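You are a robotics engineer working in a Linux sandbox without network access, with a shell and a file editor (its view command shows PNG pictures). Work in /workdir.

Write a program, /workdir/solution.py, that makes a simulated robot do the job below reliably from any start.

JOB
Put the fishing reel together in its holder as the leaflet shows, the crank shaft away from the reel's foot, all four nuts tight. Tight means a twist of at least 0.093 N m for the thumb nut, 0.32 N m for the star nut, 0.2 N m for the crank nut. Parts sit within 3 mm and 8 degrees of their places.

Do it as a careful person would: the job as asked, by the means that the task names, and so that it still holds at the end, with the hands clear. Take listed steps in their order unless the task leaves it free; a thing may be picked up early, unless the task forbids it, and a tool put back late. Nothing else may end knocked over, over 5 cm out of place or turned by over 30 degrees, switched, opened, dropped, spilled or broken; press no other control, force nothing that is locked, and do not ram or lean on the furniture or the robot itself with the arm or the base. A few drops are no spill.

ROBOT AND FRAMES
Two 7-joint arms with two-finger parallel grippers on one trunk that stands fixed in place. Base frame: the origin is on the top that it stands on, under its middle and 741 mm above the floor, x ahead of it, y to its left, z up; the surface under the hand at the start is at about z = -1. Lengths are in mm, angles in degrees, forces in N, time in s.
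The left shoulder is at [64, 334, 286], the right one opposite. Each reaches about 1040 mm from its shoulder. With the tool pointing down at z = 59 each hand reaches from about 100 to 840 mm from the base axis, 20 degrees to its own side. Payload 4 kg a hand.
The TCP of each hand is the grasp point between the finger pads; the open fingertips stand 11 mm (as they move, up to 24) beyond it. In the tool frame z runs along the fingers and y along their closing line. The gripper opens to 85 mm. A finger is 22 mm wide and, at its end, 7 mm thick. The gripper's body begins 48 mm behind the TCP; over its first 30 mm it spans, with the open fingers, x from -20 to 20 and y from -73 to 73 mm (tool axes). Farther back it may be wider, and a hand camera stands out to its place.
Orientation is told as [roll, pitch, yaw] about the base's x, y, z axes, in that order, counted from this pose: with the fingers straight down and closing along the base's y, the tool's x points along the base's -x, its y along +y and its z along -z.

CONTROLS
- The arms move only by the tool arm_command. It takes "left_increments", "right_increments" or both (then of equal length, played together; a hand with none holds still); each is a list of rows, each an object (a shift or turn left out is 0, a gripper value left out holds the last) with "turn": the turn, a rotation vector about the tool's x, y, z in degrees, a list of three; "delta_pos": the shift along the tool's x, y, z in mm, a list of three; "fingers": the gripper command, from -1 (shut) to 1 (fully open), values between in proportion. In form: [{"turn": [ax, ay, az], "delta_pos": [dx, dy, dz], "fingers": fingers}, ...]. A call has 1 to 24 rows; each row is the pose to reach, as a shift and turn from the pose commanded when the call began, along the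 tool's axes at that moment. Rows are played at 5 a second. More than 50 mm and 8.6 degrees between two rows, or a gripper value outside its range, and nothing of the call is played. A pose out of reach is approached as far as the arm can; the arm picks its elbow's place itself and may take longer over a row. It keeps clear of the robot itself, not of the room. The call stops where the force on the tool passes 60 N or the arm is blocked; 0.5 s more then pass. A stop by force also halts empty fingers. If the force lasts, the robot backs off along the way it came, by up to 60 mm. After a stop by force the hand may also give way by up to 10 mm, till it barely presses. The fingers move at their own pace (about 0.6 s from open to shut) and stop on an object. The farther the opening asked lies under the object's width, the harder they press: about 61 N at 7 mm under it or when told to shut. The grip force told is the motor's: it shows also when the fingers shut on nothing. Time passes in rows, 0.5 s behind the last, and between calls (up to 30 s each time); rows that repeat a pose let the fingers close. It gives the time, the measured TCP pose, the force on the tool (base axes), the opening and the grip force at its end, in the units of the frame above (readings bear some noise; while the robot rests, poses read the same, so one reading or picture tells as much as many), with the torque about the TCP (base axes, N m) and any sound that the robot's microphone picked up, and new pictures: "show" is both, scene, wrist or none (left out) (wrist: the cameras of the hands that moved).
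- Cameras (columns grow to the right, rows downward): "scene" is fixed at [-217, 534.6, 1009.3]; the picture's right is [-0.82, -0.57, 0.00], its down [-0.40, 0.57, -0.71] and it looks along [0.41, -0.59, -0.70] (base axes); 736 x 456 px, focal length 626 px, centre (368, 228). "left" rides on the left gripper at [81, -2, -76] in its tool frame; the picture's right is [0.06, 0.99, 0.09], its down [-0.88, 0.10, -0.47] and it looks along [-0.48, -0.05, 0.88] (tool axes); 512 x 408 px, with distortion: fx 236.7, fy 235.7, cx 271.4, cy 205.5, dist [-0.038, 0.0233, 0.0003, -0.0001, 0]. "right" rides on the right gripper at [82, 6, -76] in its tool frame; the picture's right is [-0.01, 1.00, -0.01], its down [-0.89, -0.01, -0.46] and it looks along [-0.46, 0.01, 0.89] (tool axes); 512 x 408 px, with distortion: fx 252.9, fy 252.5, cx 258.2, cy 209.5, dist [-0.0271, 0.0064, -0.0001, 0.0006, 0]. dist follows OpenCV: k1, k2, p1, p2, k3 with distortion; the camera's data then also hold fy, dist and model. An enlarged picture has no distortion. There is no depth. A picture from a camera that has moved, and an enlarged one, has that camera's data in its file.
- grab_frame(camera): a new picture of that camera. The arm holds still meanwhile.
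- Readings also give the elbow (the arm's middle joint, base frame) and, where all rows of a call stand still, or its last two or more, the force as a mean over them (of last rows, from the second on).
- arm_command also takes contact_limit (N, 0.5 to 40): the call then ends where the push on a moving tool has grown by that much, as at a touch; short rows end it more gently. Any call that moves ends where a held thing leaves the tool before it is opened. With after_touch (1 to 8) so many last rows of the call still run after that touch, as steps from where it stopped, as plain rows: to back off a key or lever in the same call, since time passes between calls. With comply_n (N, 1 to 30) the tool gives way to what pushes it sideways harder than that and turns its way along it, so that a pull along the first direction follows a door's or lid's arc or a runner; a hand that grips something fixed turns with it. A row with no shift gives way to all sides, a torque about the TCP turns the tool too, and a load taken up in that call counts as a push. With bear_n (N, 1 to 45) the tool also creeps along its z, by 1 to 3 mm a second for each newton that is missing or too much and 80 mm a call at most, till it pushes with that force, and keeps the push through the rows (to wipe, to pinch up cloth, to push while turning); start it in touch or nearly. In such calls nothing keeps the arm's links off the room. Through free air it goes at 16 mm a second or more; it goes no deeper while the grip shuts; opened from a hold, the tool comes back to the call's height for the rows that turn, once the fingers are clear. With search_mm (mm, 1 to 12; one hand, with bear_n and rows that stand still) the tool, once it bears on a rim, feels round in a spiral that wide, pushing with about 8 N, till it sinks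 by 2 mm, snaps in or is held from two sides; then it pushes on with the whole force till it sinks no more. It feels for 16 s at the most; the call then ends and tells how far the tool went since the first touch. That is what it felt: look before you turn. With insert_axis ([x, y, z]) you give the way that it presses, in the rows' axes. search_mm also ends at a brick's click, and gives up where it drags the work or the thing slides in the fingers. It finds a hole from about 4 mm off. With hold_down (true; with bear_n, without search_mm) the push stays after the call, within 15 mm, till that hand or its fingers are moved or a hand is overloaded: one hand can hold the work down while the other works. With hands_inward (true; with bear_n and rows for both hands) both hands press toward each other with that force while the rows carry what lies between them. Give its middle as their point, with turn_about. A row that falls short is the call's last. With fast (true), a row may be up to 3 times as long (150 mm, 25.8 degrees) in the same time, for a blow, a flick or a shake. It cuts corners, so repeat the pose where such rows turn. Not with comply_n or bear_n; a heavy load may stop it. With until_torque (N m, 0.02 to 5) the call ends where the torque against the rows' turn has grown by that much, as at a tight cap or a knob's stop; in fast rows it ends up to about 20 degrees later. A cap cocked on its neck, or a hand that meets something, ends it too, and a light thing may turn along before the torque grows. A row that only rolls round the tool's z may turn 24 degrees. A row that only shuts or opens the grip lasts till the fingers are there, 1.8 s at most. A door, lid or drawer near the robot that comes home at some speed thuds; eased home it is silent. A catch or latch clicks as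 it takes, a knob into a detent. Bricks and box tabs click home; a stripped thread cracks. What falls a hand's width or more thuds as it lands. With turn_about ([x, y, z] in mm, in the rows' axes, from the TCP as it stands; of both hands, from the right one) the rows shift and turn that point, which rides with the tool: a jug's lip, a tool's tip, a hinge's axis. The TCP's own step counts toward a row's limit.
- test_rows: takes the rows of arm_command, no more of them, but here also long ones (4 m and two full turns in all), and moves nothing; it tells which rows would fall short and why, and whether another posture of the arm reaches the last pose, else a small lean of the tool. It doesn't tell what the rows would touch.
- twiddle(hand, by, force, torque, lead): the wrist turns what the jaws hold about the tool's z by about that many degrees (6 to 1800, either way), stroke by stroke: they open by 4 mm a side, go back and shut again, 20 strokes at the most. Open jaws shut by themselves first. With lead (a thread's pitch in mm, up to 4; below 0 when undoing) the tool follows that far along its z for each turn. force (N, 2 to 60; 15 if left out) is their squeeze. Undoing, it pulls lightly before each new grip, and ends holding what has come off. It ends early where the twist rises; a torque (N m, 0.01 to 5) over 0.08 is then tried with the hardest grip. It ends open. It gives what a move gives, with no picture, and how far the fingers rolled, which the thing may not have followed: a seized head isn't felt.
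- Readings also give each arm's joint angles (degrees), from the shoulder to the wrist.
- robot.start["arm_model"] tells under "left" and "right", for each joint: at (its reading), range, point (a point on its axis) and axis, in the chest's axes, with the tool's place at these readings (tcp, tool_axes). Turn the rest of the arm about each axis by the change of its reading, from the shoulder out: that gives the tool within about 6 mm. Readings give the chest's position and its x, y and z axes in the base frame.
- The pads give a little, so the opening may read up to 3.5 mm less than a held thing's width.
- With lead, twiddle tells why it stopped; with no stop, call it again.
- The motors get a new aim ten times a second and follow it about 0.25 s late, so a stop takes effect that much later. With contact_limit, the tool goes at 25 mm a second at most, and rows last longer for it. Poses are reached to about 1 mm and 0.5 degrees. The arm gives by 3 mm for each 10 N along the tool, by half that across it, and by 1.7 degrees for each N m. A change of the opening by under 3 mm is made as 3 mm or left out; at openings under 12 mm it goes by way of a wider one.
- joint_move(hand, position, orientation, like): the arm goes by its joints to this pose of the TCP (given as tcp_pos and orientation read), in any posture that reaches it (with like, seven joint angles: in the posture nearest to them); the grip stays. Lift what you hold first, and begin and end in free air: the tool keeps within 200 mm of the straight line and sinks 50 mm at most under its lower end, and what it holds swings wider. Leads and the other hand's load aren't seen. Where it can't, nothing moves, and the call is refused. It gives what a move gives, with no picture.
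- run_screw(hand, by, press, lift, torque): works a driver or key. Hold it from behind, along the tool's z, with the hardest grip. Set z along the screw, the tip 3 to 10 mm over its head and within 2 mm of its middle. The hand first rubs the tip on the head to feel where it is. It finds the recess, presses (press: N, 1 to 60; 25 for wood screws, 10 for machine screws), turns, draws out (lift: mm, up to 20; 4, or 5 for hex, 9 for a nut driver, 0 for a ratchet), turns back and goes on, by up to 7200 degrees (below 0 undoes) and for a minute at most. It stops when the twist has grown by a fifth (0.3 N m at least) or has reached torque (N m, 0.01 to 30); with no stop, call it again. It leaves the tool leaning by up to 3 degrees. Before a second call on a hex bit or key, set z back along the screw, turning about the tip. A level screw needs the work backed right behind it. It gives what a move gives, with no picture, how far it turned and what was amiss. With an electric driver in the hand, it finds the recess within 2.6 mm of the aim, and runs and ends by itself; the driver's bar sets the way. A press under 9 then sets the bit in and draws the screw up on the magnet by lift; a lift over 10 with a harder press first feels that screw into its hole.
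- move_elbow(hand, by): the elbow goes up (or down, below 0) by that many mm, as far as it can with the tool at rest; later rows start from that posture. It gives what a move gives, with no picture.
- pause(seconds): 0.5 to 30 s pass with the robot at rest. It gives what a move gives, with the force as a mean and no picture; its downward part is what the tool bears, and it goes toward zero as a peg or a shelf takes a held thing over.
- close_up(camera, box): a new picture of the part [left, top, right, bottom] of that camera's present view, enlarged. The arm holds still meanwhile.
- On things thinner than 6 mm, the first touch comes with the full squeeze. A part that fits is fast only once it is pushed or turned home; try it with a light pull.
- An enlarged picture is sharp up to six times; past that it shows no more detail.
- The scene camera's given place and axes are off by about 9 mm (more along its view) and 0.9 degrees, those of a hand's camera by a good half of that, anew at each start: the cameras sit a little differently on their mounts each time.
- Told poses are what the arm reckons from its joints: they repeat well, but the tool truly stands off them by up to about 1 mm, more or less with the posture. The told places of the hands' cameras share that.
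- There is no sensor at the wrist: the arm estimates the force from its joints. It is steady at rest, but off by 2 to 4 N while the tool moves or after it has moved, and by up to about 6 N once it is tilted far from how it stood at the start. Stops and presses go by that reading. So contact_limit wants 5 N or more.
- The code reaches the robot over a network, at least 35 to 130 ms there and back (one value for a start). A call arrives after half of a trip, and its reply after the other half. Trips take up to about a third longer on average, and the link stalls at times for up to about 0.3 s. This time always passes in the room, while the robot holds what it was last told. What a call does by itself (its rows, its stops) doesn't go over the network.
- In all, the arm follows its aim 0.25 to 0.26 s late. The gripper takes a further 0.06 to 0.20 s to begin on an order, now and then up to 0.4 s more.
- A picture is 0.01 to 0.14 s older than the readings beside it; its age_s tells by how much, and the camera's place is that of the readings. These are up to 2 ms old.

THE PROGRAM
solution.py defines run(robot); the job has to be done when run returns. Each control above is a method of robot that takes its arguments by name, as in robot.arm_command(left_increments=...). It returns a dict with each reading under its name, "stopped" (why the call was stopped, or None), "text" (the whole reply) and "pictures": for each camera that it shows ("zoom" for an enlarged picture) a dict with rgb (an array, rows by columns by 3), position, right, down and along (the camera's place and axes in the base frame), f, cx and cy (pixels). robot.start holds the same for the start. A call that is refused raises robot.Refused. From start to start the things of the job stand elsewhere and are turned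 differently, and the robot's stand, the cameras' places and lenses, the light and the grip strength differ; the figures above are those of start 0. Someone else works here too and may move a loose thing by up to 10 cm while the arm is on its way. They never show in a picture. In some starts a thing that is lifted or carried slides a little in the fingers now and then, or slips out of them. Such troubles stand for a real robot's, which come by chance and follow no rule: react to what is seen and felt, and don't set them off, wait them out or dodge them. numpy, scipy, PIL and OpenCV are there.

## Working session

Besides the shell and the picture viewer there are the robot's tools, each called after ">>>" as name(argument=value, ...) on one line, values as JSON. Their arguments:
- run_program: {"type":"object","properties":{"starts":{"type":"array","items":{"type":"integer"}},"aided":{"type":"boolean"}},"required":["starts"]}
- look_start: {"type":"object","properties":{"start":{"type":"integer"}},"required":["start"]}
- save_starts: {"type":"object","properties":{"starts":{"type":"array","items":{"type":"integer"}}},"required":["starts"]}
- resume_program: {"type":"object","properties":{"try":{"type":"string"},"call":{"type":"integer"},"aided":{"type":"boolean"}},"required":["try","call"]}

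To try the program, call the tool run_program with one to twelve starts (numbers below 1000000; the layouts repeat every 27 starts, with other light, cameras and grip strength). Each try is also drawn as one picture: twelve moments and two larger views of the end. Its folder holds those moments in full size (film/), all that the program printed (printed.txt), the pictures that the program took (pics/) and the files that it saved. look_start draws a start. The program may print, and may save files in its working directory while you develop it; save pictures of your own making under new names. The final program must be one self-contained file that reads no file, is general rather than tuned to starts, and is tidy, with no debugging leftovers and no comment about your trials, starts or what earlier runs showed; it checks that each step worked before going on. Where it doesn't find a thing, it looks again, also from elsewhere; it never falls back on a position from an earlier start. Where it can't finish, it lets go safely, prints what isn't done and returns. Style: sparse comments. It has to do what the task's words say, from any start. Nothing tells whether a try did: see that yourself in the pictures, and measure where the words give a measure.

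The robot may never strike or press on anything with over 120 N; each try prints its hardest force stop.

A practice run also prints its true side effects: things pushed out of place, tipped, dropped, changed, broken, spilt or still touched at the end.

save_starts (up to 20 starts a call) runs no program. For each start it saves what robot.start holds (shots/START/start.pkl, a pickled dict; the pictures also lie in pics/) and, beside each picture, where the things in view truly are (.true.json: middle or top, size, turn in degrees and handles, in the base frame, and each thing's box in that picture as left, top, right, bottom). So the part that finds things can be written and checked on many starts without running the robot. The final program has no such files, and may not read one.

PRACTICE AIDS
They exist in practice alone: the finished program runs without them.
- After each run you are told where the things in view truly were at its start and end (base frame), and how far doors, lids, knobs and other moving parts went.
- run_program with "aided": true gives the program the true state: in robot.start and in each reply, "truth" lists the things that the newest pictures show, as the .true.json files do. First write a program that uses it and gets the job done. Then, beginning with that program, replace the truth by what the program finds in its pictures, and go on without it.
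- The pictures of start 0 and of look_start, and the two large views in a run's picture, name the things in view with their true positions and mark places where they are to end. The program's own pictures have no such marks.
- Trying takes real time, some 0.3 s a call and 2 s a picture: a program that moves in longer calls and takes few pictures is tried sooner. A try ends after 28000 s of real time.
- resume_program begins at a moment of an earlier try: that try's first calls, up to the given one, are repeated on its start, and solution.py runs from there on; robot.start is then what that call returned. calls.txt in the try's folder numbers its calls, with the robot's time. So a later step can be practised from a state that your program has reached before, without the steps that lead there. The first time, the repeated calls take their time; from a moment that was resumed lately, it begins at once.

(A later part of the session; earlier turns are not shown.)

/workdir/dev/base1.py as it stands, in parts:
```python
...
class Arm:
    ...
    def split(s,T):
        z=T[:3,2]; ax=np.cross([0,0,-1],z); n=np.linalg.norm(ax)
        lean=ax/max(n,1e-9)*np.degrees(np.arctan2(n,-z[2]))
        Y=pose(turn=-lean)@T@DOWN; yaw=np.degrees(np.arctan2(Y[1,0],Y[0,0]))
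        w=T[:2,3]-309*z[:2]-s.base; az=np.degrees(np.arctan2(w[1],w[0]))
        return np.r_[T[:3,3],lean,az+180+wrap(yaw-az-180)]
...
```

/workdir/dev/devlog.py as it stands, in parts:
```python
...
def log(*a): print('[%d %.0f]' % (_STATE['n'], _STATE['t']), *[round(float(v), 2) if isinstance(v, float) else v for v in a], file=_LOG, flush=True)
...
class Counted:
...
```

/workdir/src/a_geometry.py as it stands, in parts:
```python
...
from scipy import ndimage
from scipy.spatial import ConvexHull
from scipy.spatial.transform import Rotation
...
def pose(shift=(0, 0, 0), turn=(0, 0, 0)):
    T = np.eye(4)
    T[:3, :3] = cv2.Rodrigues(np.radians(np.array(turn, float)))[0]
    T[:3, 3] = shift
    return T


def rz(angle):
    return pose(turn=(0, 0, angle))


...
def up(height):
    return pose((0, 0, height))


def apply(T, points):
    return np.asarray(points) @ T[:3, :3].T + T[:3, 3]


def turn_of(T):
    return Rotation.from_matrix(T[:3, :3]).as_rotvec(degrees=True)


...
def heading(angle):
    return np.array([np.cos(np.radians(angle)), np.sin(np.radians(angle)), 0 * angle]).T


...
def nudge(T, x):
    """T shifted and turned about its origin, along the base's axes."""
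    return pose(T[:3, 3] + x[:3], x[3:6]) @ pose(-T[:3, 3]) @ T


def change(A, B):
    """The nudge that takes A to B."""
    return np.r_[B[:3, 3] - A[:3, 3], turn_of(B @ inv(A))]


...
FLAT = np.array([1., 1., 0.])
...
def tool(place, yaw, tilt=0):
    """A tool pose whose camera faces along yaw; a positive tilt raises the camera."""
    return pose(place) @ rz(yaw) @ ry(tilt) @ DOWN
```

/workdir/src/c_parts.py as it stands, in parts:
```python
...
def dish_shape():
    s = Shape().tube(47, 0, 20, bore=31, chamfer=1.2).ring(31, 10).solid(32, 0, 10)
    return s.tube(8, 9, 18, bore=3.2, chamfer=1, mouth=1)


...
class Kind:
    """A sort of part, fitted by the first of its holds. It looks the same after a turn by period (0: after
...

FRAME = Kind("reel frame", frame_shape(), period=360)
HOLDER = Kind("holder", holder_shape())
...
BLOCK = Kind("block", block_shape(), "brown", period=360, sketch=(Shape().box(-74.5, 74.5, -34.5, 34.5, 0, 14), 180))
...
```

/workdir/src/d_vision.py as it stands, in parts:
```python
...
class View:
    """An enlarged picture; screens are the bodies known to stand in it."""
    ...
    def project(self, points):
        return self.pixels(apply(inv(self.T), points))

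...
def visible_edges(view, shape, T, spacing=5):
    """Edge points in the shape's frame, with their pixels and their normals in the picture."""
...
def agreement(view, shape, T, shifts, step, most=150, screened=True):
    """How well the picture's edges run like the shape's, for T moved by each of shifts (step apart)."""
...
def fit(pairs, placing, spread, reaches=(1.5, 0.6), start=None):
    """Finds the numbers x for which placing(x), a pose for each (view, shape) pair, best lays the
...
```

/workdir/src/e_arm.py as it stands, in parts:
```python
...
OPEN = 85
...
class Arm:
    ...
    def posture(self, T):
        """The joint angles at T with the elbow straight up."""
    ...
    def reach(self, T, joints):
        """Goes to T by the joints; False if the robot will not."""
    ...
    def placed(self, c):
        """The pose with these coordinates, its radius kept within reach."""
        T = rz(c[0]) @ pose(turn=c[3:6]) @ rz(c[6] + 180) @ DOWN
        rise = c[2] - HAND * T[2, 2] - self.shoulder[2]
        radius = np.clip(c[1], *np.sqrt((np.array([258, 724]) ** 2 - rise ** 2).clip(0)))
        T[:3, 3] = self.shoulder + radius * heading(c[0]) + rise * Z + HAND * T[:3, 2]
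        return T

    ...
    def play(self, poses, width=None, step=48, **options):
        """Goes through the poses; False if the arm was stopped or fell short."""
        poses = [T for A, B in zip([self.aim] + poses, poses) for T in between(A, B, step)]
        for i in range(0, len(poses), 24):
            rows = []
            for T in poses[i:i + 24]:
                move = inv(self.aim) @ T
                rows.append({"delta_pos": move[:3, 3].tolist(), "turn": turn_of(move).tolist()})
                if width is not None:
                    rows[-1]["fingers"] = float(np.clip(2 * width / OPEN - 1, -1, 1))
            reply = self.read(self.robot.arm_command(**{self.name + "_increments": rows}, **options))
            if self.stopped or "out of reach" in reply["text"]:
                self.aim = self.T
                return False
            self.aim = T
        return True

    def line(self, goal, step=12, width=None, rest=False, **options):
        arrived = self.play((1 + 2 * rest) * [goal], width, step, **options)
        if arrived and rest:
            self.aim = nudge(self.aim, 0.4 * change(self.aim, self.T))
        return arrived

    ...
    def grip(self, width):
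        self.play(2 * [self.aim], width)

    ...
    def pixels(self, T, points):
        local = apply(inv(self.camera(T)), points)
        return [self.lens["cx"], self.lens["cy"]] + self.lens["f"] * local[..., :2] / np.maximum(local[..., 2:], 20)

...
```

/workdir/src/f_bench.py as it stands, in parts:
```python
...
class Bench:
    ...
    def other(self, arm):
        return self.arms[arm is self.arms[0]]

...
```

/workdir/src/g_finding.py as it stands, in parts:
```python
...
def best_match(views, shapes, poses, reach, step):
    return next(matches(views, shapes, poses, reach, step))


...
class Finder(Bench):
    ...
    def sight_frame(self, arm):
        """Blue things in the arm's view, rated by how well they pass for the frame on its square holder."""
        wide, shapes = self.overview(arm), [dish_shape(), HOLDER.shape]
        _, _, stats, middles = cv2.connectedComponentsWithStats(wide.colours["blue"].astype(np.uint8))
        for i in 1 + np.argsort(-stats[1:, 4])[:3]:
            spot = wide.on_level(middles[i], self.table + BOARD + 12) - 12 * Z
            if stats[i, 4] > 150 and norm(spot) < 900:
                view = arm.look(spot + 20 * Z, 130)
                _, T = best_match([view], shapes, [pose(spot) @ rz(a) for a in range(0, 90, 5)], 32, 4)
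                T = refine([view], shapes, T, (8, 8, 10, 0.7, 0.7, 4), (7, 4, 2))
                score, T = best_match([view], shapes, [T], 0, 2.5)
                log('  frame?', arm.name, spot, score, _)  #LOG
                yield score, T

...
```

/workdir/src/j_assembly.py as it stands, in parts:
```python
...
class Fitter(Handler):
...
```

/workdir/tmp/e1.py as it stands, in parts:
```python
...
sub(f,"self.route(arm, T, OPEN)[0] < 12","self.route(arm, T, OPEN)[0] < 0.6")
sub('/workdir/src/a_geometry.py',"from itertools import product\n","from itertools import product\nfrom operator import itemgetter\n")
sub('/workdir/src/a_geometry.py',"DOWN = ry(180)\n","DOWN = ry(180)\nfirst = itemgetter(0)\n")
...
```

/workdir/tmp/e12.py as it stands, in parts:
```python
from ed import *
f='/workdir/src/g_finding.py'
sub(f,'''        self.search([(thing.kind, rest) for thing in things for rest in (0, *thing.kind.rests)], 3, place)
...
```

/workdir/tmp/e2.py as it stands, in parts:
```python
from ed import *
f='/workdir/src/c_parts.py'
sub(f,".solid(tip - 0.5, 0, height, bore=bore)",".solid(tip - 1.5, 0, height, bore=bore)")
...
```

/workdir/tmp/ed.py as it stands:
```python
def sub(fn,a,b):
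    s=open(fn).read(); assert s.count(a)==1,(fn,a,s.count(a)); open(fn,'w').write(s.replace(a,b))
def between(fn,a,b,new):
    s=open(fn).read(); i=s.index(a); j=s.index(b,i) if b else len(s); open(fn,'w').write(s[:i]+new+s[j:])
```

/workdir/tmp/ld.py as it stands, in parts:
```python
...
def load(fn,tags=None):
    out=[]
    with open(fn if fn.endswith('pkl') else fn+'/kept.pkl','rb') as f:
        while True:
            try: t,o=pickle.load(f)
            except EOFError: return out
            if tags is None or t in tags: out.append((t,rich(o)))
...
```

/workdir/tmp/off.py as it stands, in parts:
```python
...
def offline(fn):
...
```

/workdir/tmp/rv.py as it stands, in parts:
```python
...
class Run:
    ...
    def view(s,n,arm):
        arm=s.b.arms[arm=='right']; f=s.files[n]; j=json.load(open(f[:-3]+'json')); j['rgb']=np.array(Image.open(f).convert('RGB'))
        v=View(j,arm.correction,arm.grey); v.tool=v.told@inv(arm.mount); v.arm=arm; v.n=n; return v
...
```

```bash
cd /workdir && cat tmp/rv.py tmp/off.py tmp/sh.py; ls runs/023_start15/pics | head -60 | tr '\n' ' '; grep -h "calibrated" runs/02[023]*/log.txt | awk '{print $4,$NF}' | tr '\n' ';'
```

```text
from off import *
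import re,json,glob
from PIL import Image
np.set_printoptions(precision=2,suppress=True,linewidth=200)
class Run:
    def __init__(s,d):
        s.d=d='/workdir/runs/'+d; s.states=sorted(glob.glob(d+'/state_*.pkl'),key=lambda f:int(f.split('_')[-1][:-4])); s.b=offline(s.states[0])
        s.calls={int(l.split()[0]):l for l in open(d+'/calls.txt') if 'close_up' in l}
        s.files=dict(zip(s.calls,sorted(glob.glob(d+'/pics/*_zoom.png'),key=lambda f:int(f.split('/')[-1].split('_')[0]))))
        s.lines=open(d+'/log.txt').read().split('\n')
    def at(s,n): return offline([f for f in s.states if int(f.split('_')[-1][:-4])<=n][-1])
    def view(s,n,arm):
        arm=s.b.arms[arm=='right']; f=s.files[n]; j=json.load(open(f[:-3]+'json')); j['rgb']=np.array(Image.open(f).convert('RGB'))
        v=View(j,arm.correction,arm.grey); v.tool=v.told@inv(arm.mount); v.arm=arm; v.n=n; return v
    def picks(s,name=None):
        out=[]; cur=None
        for l in s.lines:
            if not l.startswith('['): continue
            n=int(l[1:].split()[0]); w=l.split()
            m=re.search(r' plan (\w+) ([a-z ]+) \[([^\]]*)\] slant (\S+) spin (\S+) tilt (\S+) later (\S+) open (\S+)',l)
            if m:
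                cur=dict(kind=KINDS[m[2]],arm=m[1],middle=np.array(m[3].split(),float),slant=float(m[4]),tilt=float(m[6]),opening=float(m[8]),hand=[],seen=[],reel=[],run=s)
                if name in (None,m[2]): out.append(cur)
                else: cur=None
            elif cur and len(w)>2:
                if w[2] in('hover','over','gripped'): cur[w[2]]=s.view(n,cur['arm'])
                elif w[2]=='in': cur['hand'].append(s.view(n,cur['arm']))
                elif w[2] in('seen','reel'): cur[w[2]].append(s.view(n,cur['arm']))
        return out
from ld import *
import builtins,time
builtins.log=lambda *a: print(*[round(float(v), 2) if isinstance(v, float) else v for v in a]); builtins.six=lambda T: np.r_[T[:3,3],turn_of(T)]
builtins.note_reply=builtins.snap=builtins.keep=lambda *a,**k: None
from j_assembly import *
def offline(fn):
    s=rich(pickle.load(open(fn,'rb')))
    b=Fitter.__new__(Fitter); b.arms=[]
    for name,d in zip(('left','right'),s['arms']):
        a=Arm.__new__(Arm); vars(a).update(d); a.name=name; a.side=1 if name=='left' else -1; a.aim=a.T; a.load=a.load_seen=None; a.width=85; a.sag=0
        a.lens['rgb']=np.zeros((408,512,3),'u1'); a.joints=a.posture(a.T)
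        w=a.wrist(a.T); l=np.radians(a.joints[1]); a.elbow=a.shoulder+UPPER_ARM*(np.sin(l)*unit(w*FLAT)+np.cos(l)*Z)
        b.arms.append(a)
    for k in 'frame table holder leaflet reel loose cartons'.split(): setattr(b,k,s[k])
    for t,q in zip(b.loose,s['scores']): t.score=q
    b.trunk=[Body(MAST,np.eye(4))]+[Body(COLUMN,pose(a.shoulder)) for a in b.arms]
    b.cruise=80; b.failed=[]; b.margin=MARGIN; b.stands=[]; b.overviews=[]
    b.todo=STEPS[len(STEPS)-s['left']:]; b.wanted=[BLOCK]+[t.kind for t in b.todo]
    return b
"""sh.py out cols width files... : contact sheet with names"""
import sys,cv2,numpy as np
out,cols,w=sys.argv[1],int(sys.argv[2]),int(sys.argv[3]); ims=[]
for f in sys.argv[4:]:
    im=cv2.imread(f); im=cv2.resize(im,(w,int(w*.8)),interpolation=cv2.INTER_AREA); p=f.split('/')
    cv2.putText(im,(p[-3].split('start')[-1]+':' if len(p)>2 else '')+p[-1][:-4],(3,13),0,.45,(0,255,255),1); ims.append(im)
while len(ims)%cols: ims.append(ims[0]*0)
cv2.imwrite(out,np.vstack([np.hstack(ims[i:i+cols]) for i in range(0,len(ims),cols)]))
000_left.json 000_left.png 000_right.json 000_right.png 000_scene.json 000_scene.png 001_left.json 001_left.png 002_right.json 002_right.png 004_zoom.json 004_zoom.png 005_zoom.json 005_zoom.png 006_zoom.json 006_zoom.png 007_zoom.json 007_zoom.png 009_zoom.json 009_zoom.png 010_zoom.json 010_zoom.png 011_zoom.json 011_zoom.png 012_zoom.json 012_zoom.png 022_zoom.json 022_zoom.png 023_zoom.json 023_zoom.png 024_zoom.json 024_zoom.png 030_zoom.json 030_zoom.png 031_zoom.json 031_zoom.png 032_zoom.json 032_zoom.png 033_zoom.json 033_zoom.png 034_scene.json 034_scene.png 057_zoom.json 057_zoom.png 058_zoom.json 058_zoom.png 061_zoom.json 061_zoom.png 062_zoom.json 062_zoom.png 068_zoom.json 068_zoom.png 069_zoom.json 069_zoom.png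 075_zoom.json 075_zoom.png 076_zoom.json 076_zoom.png 082_zoom.json 082_zoom.png left 0.6;right 0.63;left 0.64;right 0.6;left 0.63;right 0.65;left 0.63;right 0.67;left 0.63;right 0.69;left 0.58;right 0.61;left 0.61;right 0.63;left 0.66;right 0.64;left 0.62;right 0.71;left 0.59;right 0.64;left 0.64;right 0.67;left 0.59;right 0.65;left 0.64;right 0.62;left 0.28;left 0.59;right 0.65;left 0.63;right 0.61;left 0.62;right 0.63;left 0.67;right 0.67;left 0.24;left 0.59;right 0.66;
```

```bash
cd /workdir && cat > tmp/t46.py <<'EOF'
from off import *
import json,glob,re
from PIL import Image
np.set_printoptions(precision=2,suppress=True,linewidth=200)
def calviews(run,which=0):
    d='/workdir/runs/'+run
    calls=[int(l.split()[0]) for l in open(d+'/calls.txt') if 'close_up' in l]
    files=dict(zip(calls,sorted(glob.glob(d+'/pics/*_zoom.png'),key=lambda f:int(f.split('/')[-1].split('_')[0]))))
    n=[int(l[1:].split()[0]) for l in open(d+'/log.txt') if 'calibrated' in l][which]
    out=[]
    for c in [c for c in calls if c<=n][-14::2]:
        f=files[c]; j=json.load(open(f[:-3]+'json')); j['rgb']=np.array(Image.open(f).convert('RGB')); out.append(View(j))
    return out
def draw(v,items,k=1):
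    im=cv2.resize((255*(v.rgb/255.)**.8).astype('u1'),None,fx=k,fy=k)
    for (sh,T),col in zip(items,[(255,0,0),(0,255,0)]):
        for u,w in visible_edges(v,sh,T,7)[1]: cv2.circle(im,(int(u*k*16),int(w*k*16)),16,col,-1,cv2.LINE_AA,4)
    return im[::-1,::-1,::-1]
if __name__=='__main__':
    rows=[]
    for run,F in (('023_start15',pose((297,-332,12))@rz(-91)),('023_start25',pose((318,-99,12))@rz(-49))):
        views=calviews(run); frame=F
        def placing(x):
            error = inv(pose(x[6:9], x[9:]))
            return [view.T @ error @ inv(view.told) @ nudge(frame, x) for view in views]
        spread = (10, 10, 0.5, 0.1, 0.1, 3, 6, 6, 8, 0.6, 0.6, 0.6)
        x, q = fit([(view, dish_shape()) for view in views], placing, spread, (20, 16, 12, 8, 5, 3, 2))
        print(x,q)
        scores = np.array([sum(agreement(view, FRAME.shape, T @ rz(yaw), np.zeros((1, 3)), 3, 400)[0] for view, T in zip(views[::2], placing(x)[::2])) for yaw in range(0, 360, 3)])
        print(scores.argmax()*3,scores.max(),scores[0],np.median(scores))
        x,q=fit([(view, FRAME.shape) for view in views], placing, spread, (4, 2, 1, 1), x); print(x,q)
        rows.append(np.hstack([draw(v,[(FRAME.shape,T)]) for v,T in list(zip(views,placing(x)))[1:7:2]]))
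    cv2.imwrite('a.png',np.vstack(rows))
EOF
cd tmp && python3 t46.py
```

```text
[-0.23  1.35  0.04  0.06 -0.03 -0.01  7.92 -2.07  5.47 -0.1   0.23 -0.46] 0.5975337259067622
0 1.8879293 1.8879293 1.2848866
[-0.23  1.29  0.05  0.02 -0.03  0.    7.88 -2.    5.31 -0.09  0.24 -0.45] 0.6143578209844199
[  0.9    0.43   0.03  -0.03  -0.1    0.01 -10.69   3.26   7.47  -0.11   0.06   0.16] 0.6120542199701603
0 2.173707 2.173707 1.47116
[  0.86   0.4    0.03  -0.03  -0.09  -0.17 -10.48   3.1    7.29  -0.17   0.01   0.13] 0.6484222818110466
```

View /workdir/tmp/a.png

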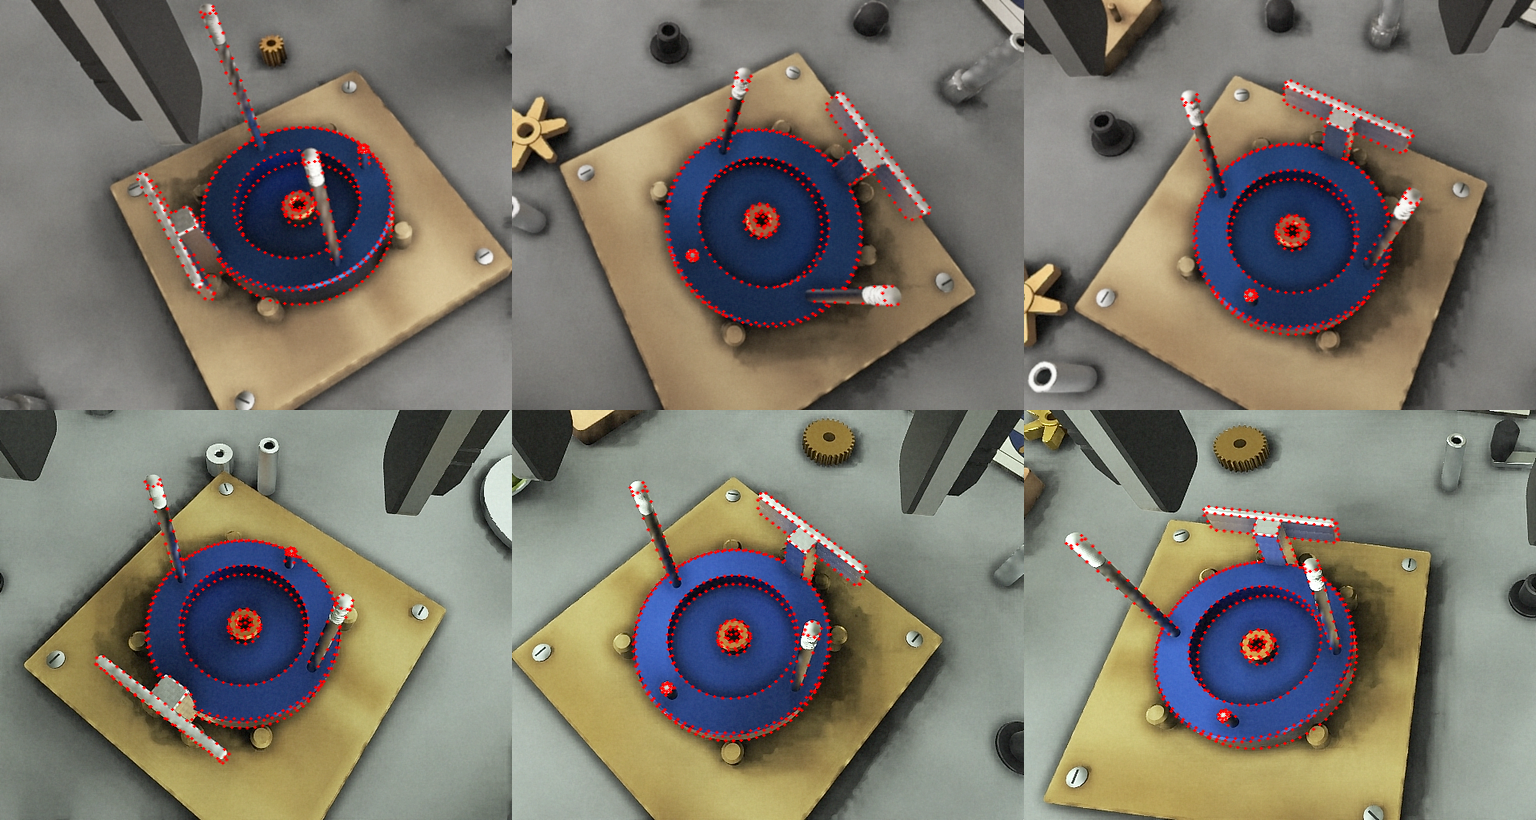

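```bash
cd /workdir && cat > tmp/t47.py <<'EOF'
from t46 import *
from scipy.optimize import least_squares
rng=np.random.default_rng(0)
spread = np.array((10, 10, 0.5, 0.1, 0.1, 3, 6, 6, 8, 0.6, 0.6, 0.6))
def cal(views,frame,new):
    def placing(x):
        error = inv(pose(x[6:9], x[9:]))
        return [view.T @ error @ inv(view.told) @ nudge(frame, x) for view in views]
    if new:
        seen=[view.project(apply(best_match([view],[dish_shape()],[frame],45,3)[1],15*Z)) for view in views]
        def misses(x):
            return np.r_[np.ravel([view.project(apply(T,15*Z))-uv for view,T,uv in zip(views,placing(x),seen)])/3,x/spread]
        x=least_squares(misses,0*spread,loss='soft_l1',x_scale=spread).x
        x,_=fit([(view, dish_shape()) for view in views], placing, spread, (8, 5, 3, 2),x)
    else: x, q = fit([(view, dish_shape()) for view in views], placing, spread, (20, 16, 12, 8, 5, 3, 2))
    scores = np.array([sum(agreement(view, FRAME.shape, T @ rz(yaw), np.zeros((1, 3)), 3, 400)[0] for view, T in zip(views[::2], placing(x)[::2])) for yaw in range(0, 360, 3)])
    frame=frame@rz(3*scores.argmax())
    x,q=fit([(view, FRAME.shape) for view in views], placing, spread, (4, 2, 1, 1), x)
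    return q
cases=[('023_start15',0,pose((297,-332,12))),('023_start25',0,pose((318,-99,12)))]
for d in sorted(glob.glob('/workdir/runs/02[23]*/')):
    st=glob.glob(d+'state_*')
    if st: cases+=[(d.split('/')[-2],k,pose(offline(st[0]).frame[:3,3])) for k in (0,1)]
for run,k,F in cases[int(sys.argv[1])::2]:
    views=calviews(run,k); res=[]; t0=time.time()
    for i in range(4):
        E=pose(rng.normal(size=3)*4*(i>0)); told=[v.told for v in views]
        for v in views: v.T=v.told=v.told@E
        G=pose(np.r_[rng.normal(size=2)*10,rng.uniform(-8,8)])@F
        res.append((round(cal(views,G,0),2),round(cal(views,G,1),2)))
        for v,t in zip(views,told): v.told=t
    print(run,k,res,round(time.time()-t0),flush=True)
EOF
cd tmp && (python3 t47.py 0 > o1.txt 2>&1 & python3 t47.py 1 > o2.txt 2>&1; wait); cat o1.txt o2.txt
```

```text
023_start15 0 [(0.61, 0.61), (0.61, 0.61), (0.26, 0.61), (0.28, 0.61)] 7
022_start1 0 [(0.61, 0.61), (0.61, 0.61), (0.13, 0.61), (0.28, 0.61)] 7
022_start14 0 [(0.66, 0.66), (0.31, 0.66), (0.66, 0.66), (0.14, 0.66)] 7
022_start3 0 [(0.28, 0.62), (0.62, 0.62), (0.18, 0.62), (0.62, 0.62)] 8
022_start4 0 [(0.58, 0.58), (0.58, 0.58), (0.58, 0.58), (0.58, 0.58)] 7
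022_start5 0 [(0.64, 0.64), (0.29, 0.64), (0.13, 0.64), (0.2, 0.64)] 7
022_start7 0 [(0.59, 0.59), (0.59, 0.59), (0.1, 0.59), (0.59, 0.59)] 7
023_start0 0 [(0.64, 0.64), (0.13, 0.64), (0.64, 0.64), (0.13, 0.64)] 7
023_start19 0 [(0.12, 0.59), (0.13, 0.59), (0.26, 0.59), (0.59, 0.59)] 7
023_start2 0 [(0.13, 0.63), (0.13, 0.63), (0.13, 0.63), (0.12, 0.63)] 8
023_start23 0 [(0.62, 0.62), (0.26, 0.62), (0.62, 0.62), (0.26, 0.62)] 7
023_start24 0 [(0.3, 0.67), (0.31, 0.67), (0.15, 0.67), (0.3, 0.67)] 7
023_start7 0 [(0.26, 0.59), (0.23, 0.59), (0.09, 0.59), (0.59, 0.59)] 7
023_start25 0 [(0.19, 0.65), (0.27, 0.65), (0.27, 0.65), (0.27, 0.65)] 7
022_start1 1 [(0.63, 0.63), (0.63, 0.63), (0.13, 0.63), (0.26, 0.63)] 7
022_start14 1 [(0.64, 0.64), (0.3, 0.64), (0.64, 0.64), (0.11, 0.64)] 7
022_start3 1 [(0.31, 0.7), (0.7, 0.7), (0.3, 0.7), (0.31, 0.7)] 7
022_start4 1 [(0.27, 0.64), (0.28, 0.64), (0.64, 0.64), (0.27, 0.64)] 8
022_start5 1 [(0.29, 0.67), (0.29, 0.67), (0.3, 0.67), (0.3, 0.67)] 7
022_start7 1 [(0.65, 0.65), (0.65, 0.65), (0.12, 0.65), (0.65, 0.65)] 7
023_start0 1 [(0.62, 0.62), (0.14, 0.62), (0.62, 0.62), (0.14, 0.62)] 7
023_start19 1 [(0.13, 0.65), (0.17, 0.65), (0.14, 0.65), (0.65, 0.65)] 7
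023_start2 1 [(0.13, 0.61), (0.12, 0.61), (0.26, 0.61), (0.09, 0.61)] 7
023_start23 1 [(0.17, 0.63), (0.63, 0.63), (0.28, 0.63), (0.28, 0.63)] 7
023_start24 1 [(0.21, 0.67), (0.28, 0.67), (0.14, 0.67), (0.67, 0.67)] 7
023_start7 1 [(0.26, 0.66), (0.29, 0.66), (0.09, 0.66), (0.66, 0.65)] 7
```

```bash
cd /workdir && cat > tmp/e13.py <<'EOF'
from ed import *
f='/workdir/src/g_finding.py'
sub(f,'''        spread = (10, 10, 0.5, 0.1, 0.1, 3, 6, 6, 8, 0.6, 0.6, 0.6)
        x, _ = fit([(view, dish_shape()) for view in views], placing, spread, (20, 16, 12, 8, 5, 3, 2))
''','''        def pixels(poses):
            return np.ravel([view.project(apply(T, 15 * Z)) for view, T in zip(views, poses)])

        spread = np.array([10, 10, 0.5, 0.1, 0.1, 3, 6, 6, 8, 0.6, 0.6, 0.6])
        seen = pixels(best_match([view], [DISH], [self.frame], 45, 3)[1] for view in views)
        x = least_squares(lambda x: np.r_[(pixels(placing(x)) - seen) / 3, x / spread], 0 * spread,
                          loss="soft_l1", x_scale=spread).x
        x, _ = fit([(view, DISH) for view in views], placing, spread, (8, 5, 3, 2), x)
''')
sub(f,'[dish_shape(), HOLDER.shape]','[DISH, HOLDER.shape]')
sub('/workdir/src/c_parts.py','FRAME = Kind(','DISH = dish_shape()\nFRAME = Kind(')
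sub('/workdir/src/a_geometry.py','from scipy.spatial import ConvexHull','from scipy.optimize import least_squares\nfrom scipy.spatial import ConvexHull')
EOF
cd tmp && python3 e13.py; cd ..; sed -n '/^\[45[5-9] /,/^\[490 /p' runs/023_start2/log.txt | cut -c1-190; sed -n 462,488p runs/023_start2/calls.txt | cut -c1-250
```

```text
[455 608]       hop left 14.9 1.5 3.43 0.63
[456 612]       hop left 87.7 4.9 6.0 0.72
[461 620]       hop right 19.2 1.7 0.4 0.48
[462 622]       hop right 37.6 2.4 0.24 0.59
[463 625]       hop right 36.8 2.5 1.2 0.94
[464 627]       hop right 33.4 2.3 1.9 1.19
[465 629]       hop right 18.0 1.6 0.4 0.68
[466 630]       hop right 13.9 1.4 2.4 1.22
[469 634]       hop right 15.4 1.6 1.5 0.41
[471 639]     > right hand out of reach, approached as far as the arm can: row 1 (row 1: the arm would meet the other arm; short by 38.0 mm and 1.0 degrees)
[473 643]       hop right 32.8 2.5 1.84 0.52
[474 645]       hop right 35.5 2.2 0.67 0.75
[475 646]       hop right 12.8 1.4 0.73 0.61
[476 648]       hop right 3.8 1.1 0.9 0.63
[477 649]       hop right 6.3 1.2 1.2 0.54
[478 652]       hop right 47.2 3.1 1.5 0.41
[479 653]       hop right 9.4 1.2 2.4 0.75
[480 655]       hop right 31.0 2.3 0.2 0.3
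[481 657]       hop right 10.0 1.3 1.3 0.69
[482 658]       hop right 9.8 1.3 0.48 0.36
[485 661]     > right hand out of reach, approached as far as the arm can: row 1 (row 1: the arm would meet the other arm; short by 19.0 mm and 1.0 degrees)
[486 662]     > right hand out of reach, approached as far as the arm can: row 1 (row 1: the arm would meet the other arm; short by 4.0 mm and 5.0 degrees)
[486 662]   TROUBLE the right arm was held up on its way
[486 662]   stand right [  80.   500.   360.9    0.    -0.     0.  -100. ] 29 ['block', 'small gear']
[487 665]     > right hand out of reach, approached as far as the arm can: row 1 (row 1: the arm would meet the other arm; short by 16.0 mm and 2.0 degrees)
[489 672]       hop right 38.7 2.5 4.04 0.29
[490 674]       hop right 37.2 2.4 0.51 0.65
462 622.3 s joint_move
463 624.8 s joint_move
464 627.1 s joint_move
465 628.7 s joint_move
466 630.1 s joint_move
467 631.0 s arm_command
468 632.5 s arm_command
469 634.1 s joint_move
470 638.0 s arm_command
471 638.9 s arm_command
472 640.4 s arm_command
473 642.9 s joint_move
474 645.1 s joint_move
475 646.5 s joint_move
476 647.6 s joint_move
477 648.8 s joint_move
478 651.9 s joint_move
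479 653.1 s joint_move
480 655.4 s joint_move
481 656.7 s joint_move
482 658.0 s joint_move
483 658.9 s arm_command
484 659.9 s arm_command
485 660.8 s arm_command
486 661.9 s arm_command
487 664.8 s arm_command
488 669.1 s arm_command
```

View /workdir/runs/023_start2/film.png

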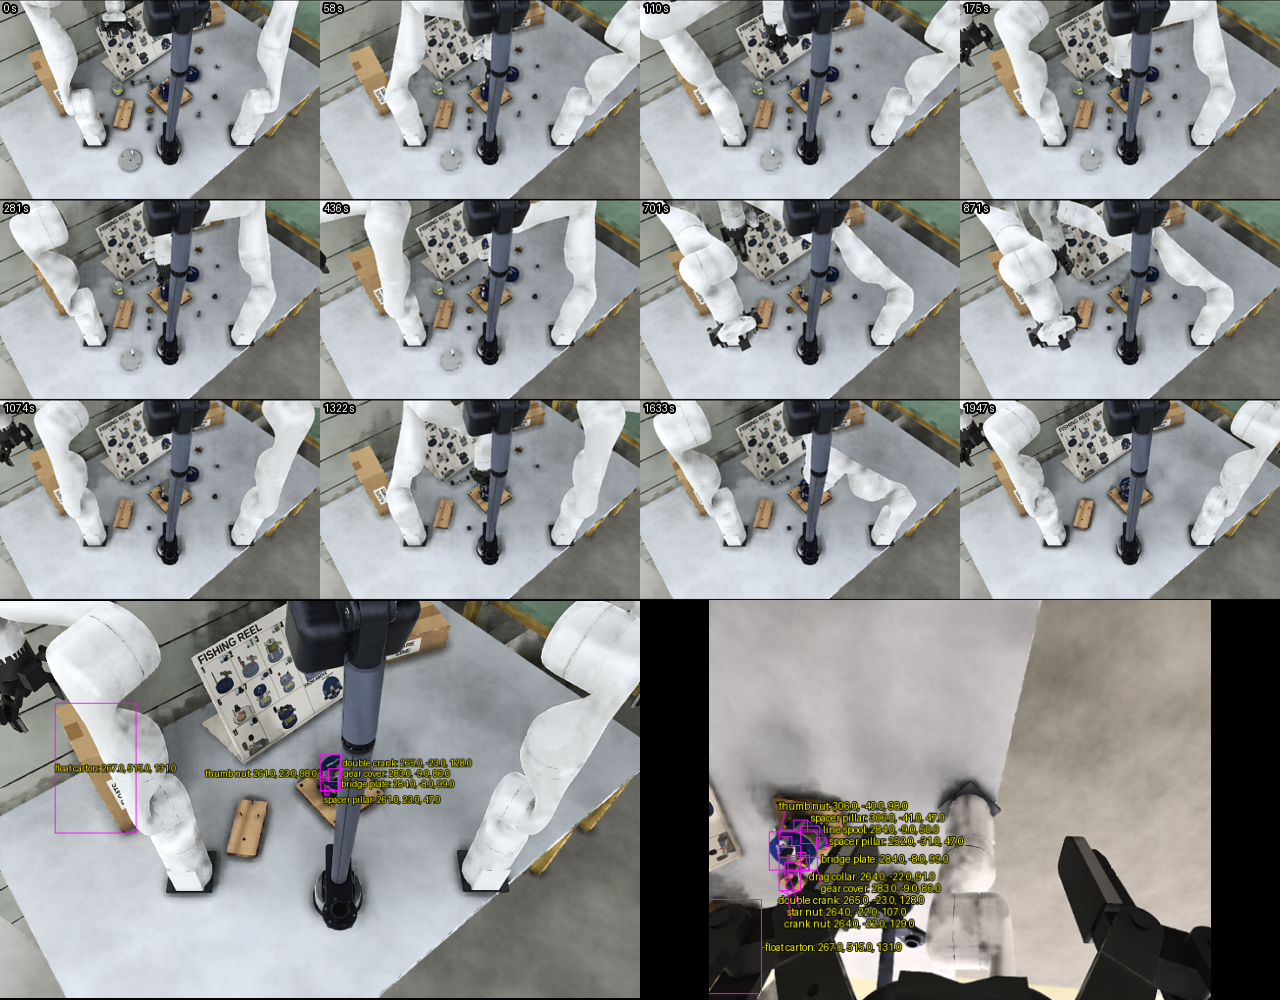

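```bash
cd /workdir && cat build.py && cat > dev/x2.py <<'EOF'

def run(robot):
    import re
    robot = Counted(robot)
    b = Fitter(robot, [BLOCK]); L, R = b.arms; out = []
    def go(a, c):
        T = a.placed(c); a.reach(T, a.posture(T))
    def probe(tag, a, A, B):
        poses = [A] + [nudge(A, change(A, B) * k / 20) for k in range(1, 21)]
        rows = [{'delta_pos': (inv(a.aim) @ T)[:3, 3].tolist(), 'turn': turn_of(inv(a.aim) @ T).tolist()} for T in poses]
        r = robot.test_rows(**{a.name + '_increments': rows})
        o = b.other(a)
        out.append(dict(tag=tag, arm=a.name, poses=poses, text=r['text'], width=a.width, oT=o.T, oelbow=o.elbow, sh=[x.shoulder for x in b.arms], mount=a.mount))
        log(tag, r['text'][:200])
    for a in b.arms: a.line(up(390 - a.aim[2, 3]) @ a.aim, 30, OPEN, rest=True)
    for a in b.arms: go(a, [0, 270, 400, 0, 0, 0, 0])
    go(R, [-75, 235, 410, 0, 0, 0, 0])
    S = R.shoulder * FLAT
    for width in (27, 85):
        go(L, [-65, 560, 300, 0, 0, 0, 0]); L.grip(width)
        for z in (5, 80, 160, 260):
            for yaw in (0, -90, 180, 45):
                probe('other col z%d yaw%d w%d' % (z, yaw, width), L, tool(S + 260 * heading(45.) + z * Z, 45 + yaw), tool(S + 60 * heading(45.) + z * Z, 45 + yaw))
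    L.grip(27)
    for az in (-150, -15):
        go(R, [az / 2 - 40, 235, 410, 0, 0, 0, 0]); go(R, [az, 235, 410, 0, 0, 0, 0])
        for z in (5, 100, 200):
            for way in (10., 45., 80.):
                probe('other az%d z%d way%d' % (az, z, way), L, tool(S + 260 * heading(way) + z * Z, way), tool(S + 60 * heading(way) + z * Z, way))
    go(R, [-75, 235, 410, 0, 0, 0, 0])
    go(L, [-45, 400, 300, 0, 0, 0, 0])
    for z in (5, 80, 160, 300):
        for way in (0., 50., 90.):
            for yaw in (0, 180):
                probe('mast z%d way%d yaw%d' % (z, way, yaw), L, tool(230 * heading(min(way, 40.)) + z * Z, way + yaw), tool(30 * heading(way) + z * Z, way + yaw))
    go(L, [-65, 560, 300, 0, 0, 0, 0])
    for y in (-80, -150, -200):
        for z in (10, 200):
            probe('limb-mast y%d z%d' % (y, z), L, tool((200, y, z), 60), tool((-60, y, z), 60))
    go(L, [-20, 330, 330, 0, 0, 0, 0])
    S = L.shoulder * FLAT
    for tilt in (25, 35, 45, 56):
        probe('own cam-out tilt%d' % tilt, L, tool(S + (260, 0, 10), 0, -tilt), tool(S + (50, 0, 10), 0, -tilt))
        probe('own cam-in tilt%d' % tilt, L, tool(S + (260, 0, 10), 180, tilt), tool(S + (50, 0, 10), 180, tilt))
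    pickle.dump(out, open('probes.pkl', 'wb'))
EOF
python3 build.py dev/x2.py
```

```text
"""build.py [final] [extra files]: joins src/*.py into solution.py"""
import glob,sys,re
final='final' in sys.argv
extra=[a for a in sys.argv[1:] if a.endswith('.py')]
out=[]
for f in sorted(glob.glob('/workdir/src/?_*.py')):
    for l in open(f).read().rstrip('\n').split('\n'):
        if l.endswith('#DEV') or (final and l.endswith('#LOG')): continue
        out.append(l)
s='\n'.join(out)+'\n'
if not final:
    s="import os\nos.environ['OPENBLAS_NUM_THREADS']='1'\n"+s+open('/workdir/dev/devlog.py').read()
for f in extra: s+=open(f).read()
open('/workdir/solution.py','w').write(s); compile(s,'solution.py','exec'); print(len(s.split('\n')),'lines')
2133 lines
```

>>> run_program(starts=[3], aided=true)

```text
start 3: the program ran to its end; ended at 63 s after 108 calls; force stops 0; side effects: none; picture: runs/024_start3/film.png
truly, at the start (base frame, mm): spacer pillar middle [432.0, 293.0, 16.0], turned -55.0 degrees; spacer pillar middle [570.0, -33.0, 16.0], turned 174.0 degrees; spacer pillar middle [514.0, -125.0, 16.0], turned 147.0 degrees; line spool middle [208.0, 127.0, 31.0], turned -41.0 degrees; small gear middle [479.0, -344.0, 2.0], turned 158.0 degrees; large gear middle [370.0, 285.0, 1.0], turned -70.0 degrees; drag collar middle [454.0, -190.0, 6.0], turned -138.0 degrees; gear cover middle [380.0, -342.0, 10.0], turned -132.0 degrees; double crank middle [527.0, -253.0, 12.0], turned -77.0 degrees; thumb nut middle [496.0, -75.0, 3.0], turned -128.0 degrees; thumb nut middle [551.0, -119.0, 3.0], turned 46.0 degrees; star nut middle [515.0, 68.0, 2.0], turned -5.0 degrees; crank nut middle [285.0, -266.0, 5.0], turned 76.0 degrees; float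 carton middle [663.0, 384.0, 46.0], turned 52.0 degrees; reel frame middle [372.0, -44.0, 60.0], turned -89.0 degrees; spool block middle [437.0, 206.0, 9.0], turned -147.0 degrees
truly, at the end (base frame, mm): spacer pillar middle [432.0, 293.0, 16.0], turned -55.0 degrees; spacer pillar middle [570.0, -33.0, 16.0], turned 174.0 degrees; spacer pillar middle [514.0, -125.0, 16.0], turned 147.0 degrees; line spool middle [208.0, 127.0, 31.0], turned -41.0 degrees; bridge plate middle [117.0, -33.0, 28.0], turned 16.0 degrees; small gear middle [479.0, -344.0, 2.0], turned 158.0 degrees; large gear middle [370.0, 285.0, 1.0], turned -70.0 degrees; drag collar middle [454.0, -190.0, 6.0], turned -138.0 degrees; gear cover middle [380.0, -342.0, 10.0], turned -132.0 degrees; double crank middle [527.0, -253.0, 12.0], turned -77.0 degrees; thumb nut middle [496.0, -75.0, 3.0], turned -128.0 degrees; thumb nut middle [551.0, -119.0, 3.0], turned 46.0 degrees; star nut middle [515.0, 68.0, 2.0], turned -5.0 degrees; crank nut middle [285.0, -266.0, 5.0], turned 76.0 degrees; spool block middle [437.0, 206.0, 9.0], turned -147.0 degrees; reel frame middle [372.0, -44.0, 60.0], turned -89.0 degrees
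```

```bash
cd /workdir && grep -v "hop\|TRUE" runs/024_start3/log.txt | sed -n '1,3p;60,62p' | cut -c1-330; python3 - <<'EOF'
import pickle
P=pickle.load(open('/workdir/runs/024_start3/probes.pkl','rb')); print(P[0]['text'][:1200])
EOF
```

```text
[10 29] other col z5 yaw0 w27 left hand would fall short: row 13, 14, 15, 16, 17, 18, 19, 20, 21 (row 13: the arm would meet the robot's body; short by 13.0 mm and 0.0 degrees; no clear posture reaches the last pose from here)
[11 29] other col z5 yaw-90 w27 left hand would fall short: row 16, 17, 18, 19, 20, 21 (row 16: the arm would meet the robot's body; short by 11.0 mm and 0.0 degrees; no clear posture reaches the last pose from here)
[12 29] other col z5 yaw180 w27 left hand would fall short: row 16, 17, 18, 19, 20, 21 (row 16: the arm would meet the other arm; short by 6.0 mm and 0.0 degrees; no clear posture reaches the last pose from here; it does with the to
[78 54] mast z80 way50 yaw180 left hand would fall short: row 18, 19, 20, 21 (row 18: the arm would meet the robot's body; short by 4.0 mm and 0.0 degrees; no clear posture reaches the last pose from here)
[79 54] mast z80 way90 yaw0 left hand would fall short: row 18, 19, 20, 21 (row 18: the arm would meet the robot's body; short by 8.0 mm and 0.0 degrees; no clear posture reaches the last pose from here)
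[80 54] mast z80 way90 yaw180 left hand would fall short: row 19, 20, 21 (row 19: the arm would meet the robot's body; short by 5.0 mm and 0.0 degrees; no clear posture reaches the last pose from here)
left hand would fall short: row 13, 14, 15, 16, 17, 18, 19, 20, 21 (row 13: the arm would meet the robot's body; short by 13.0 mm and 0.0 degrees; no clear posture reaches the last pose from here)
```

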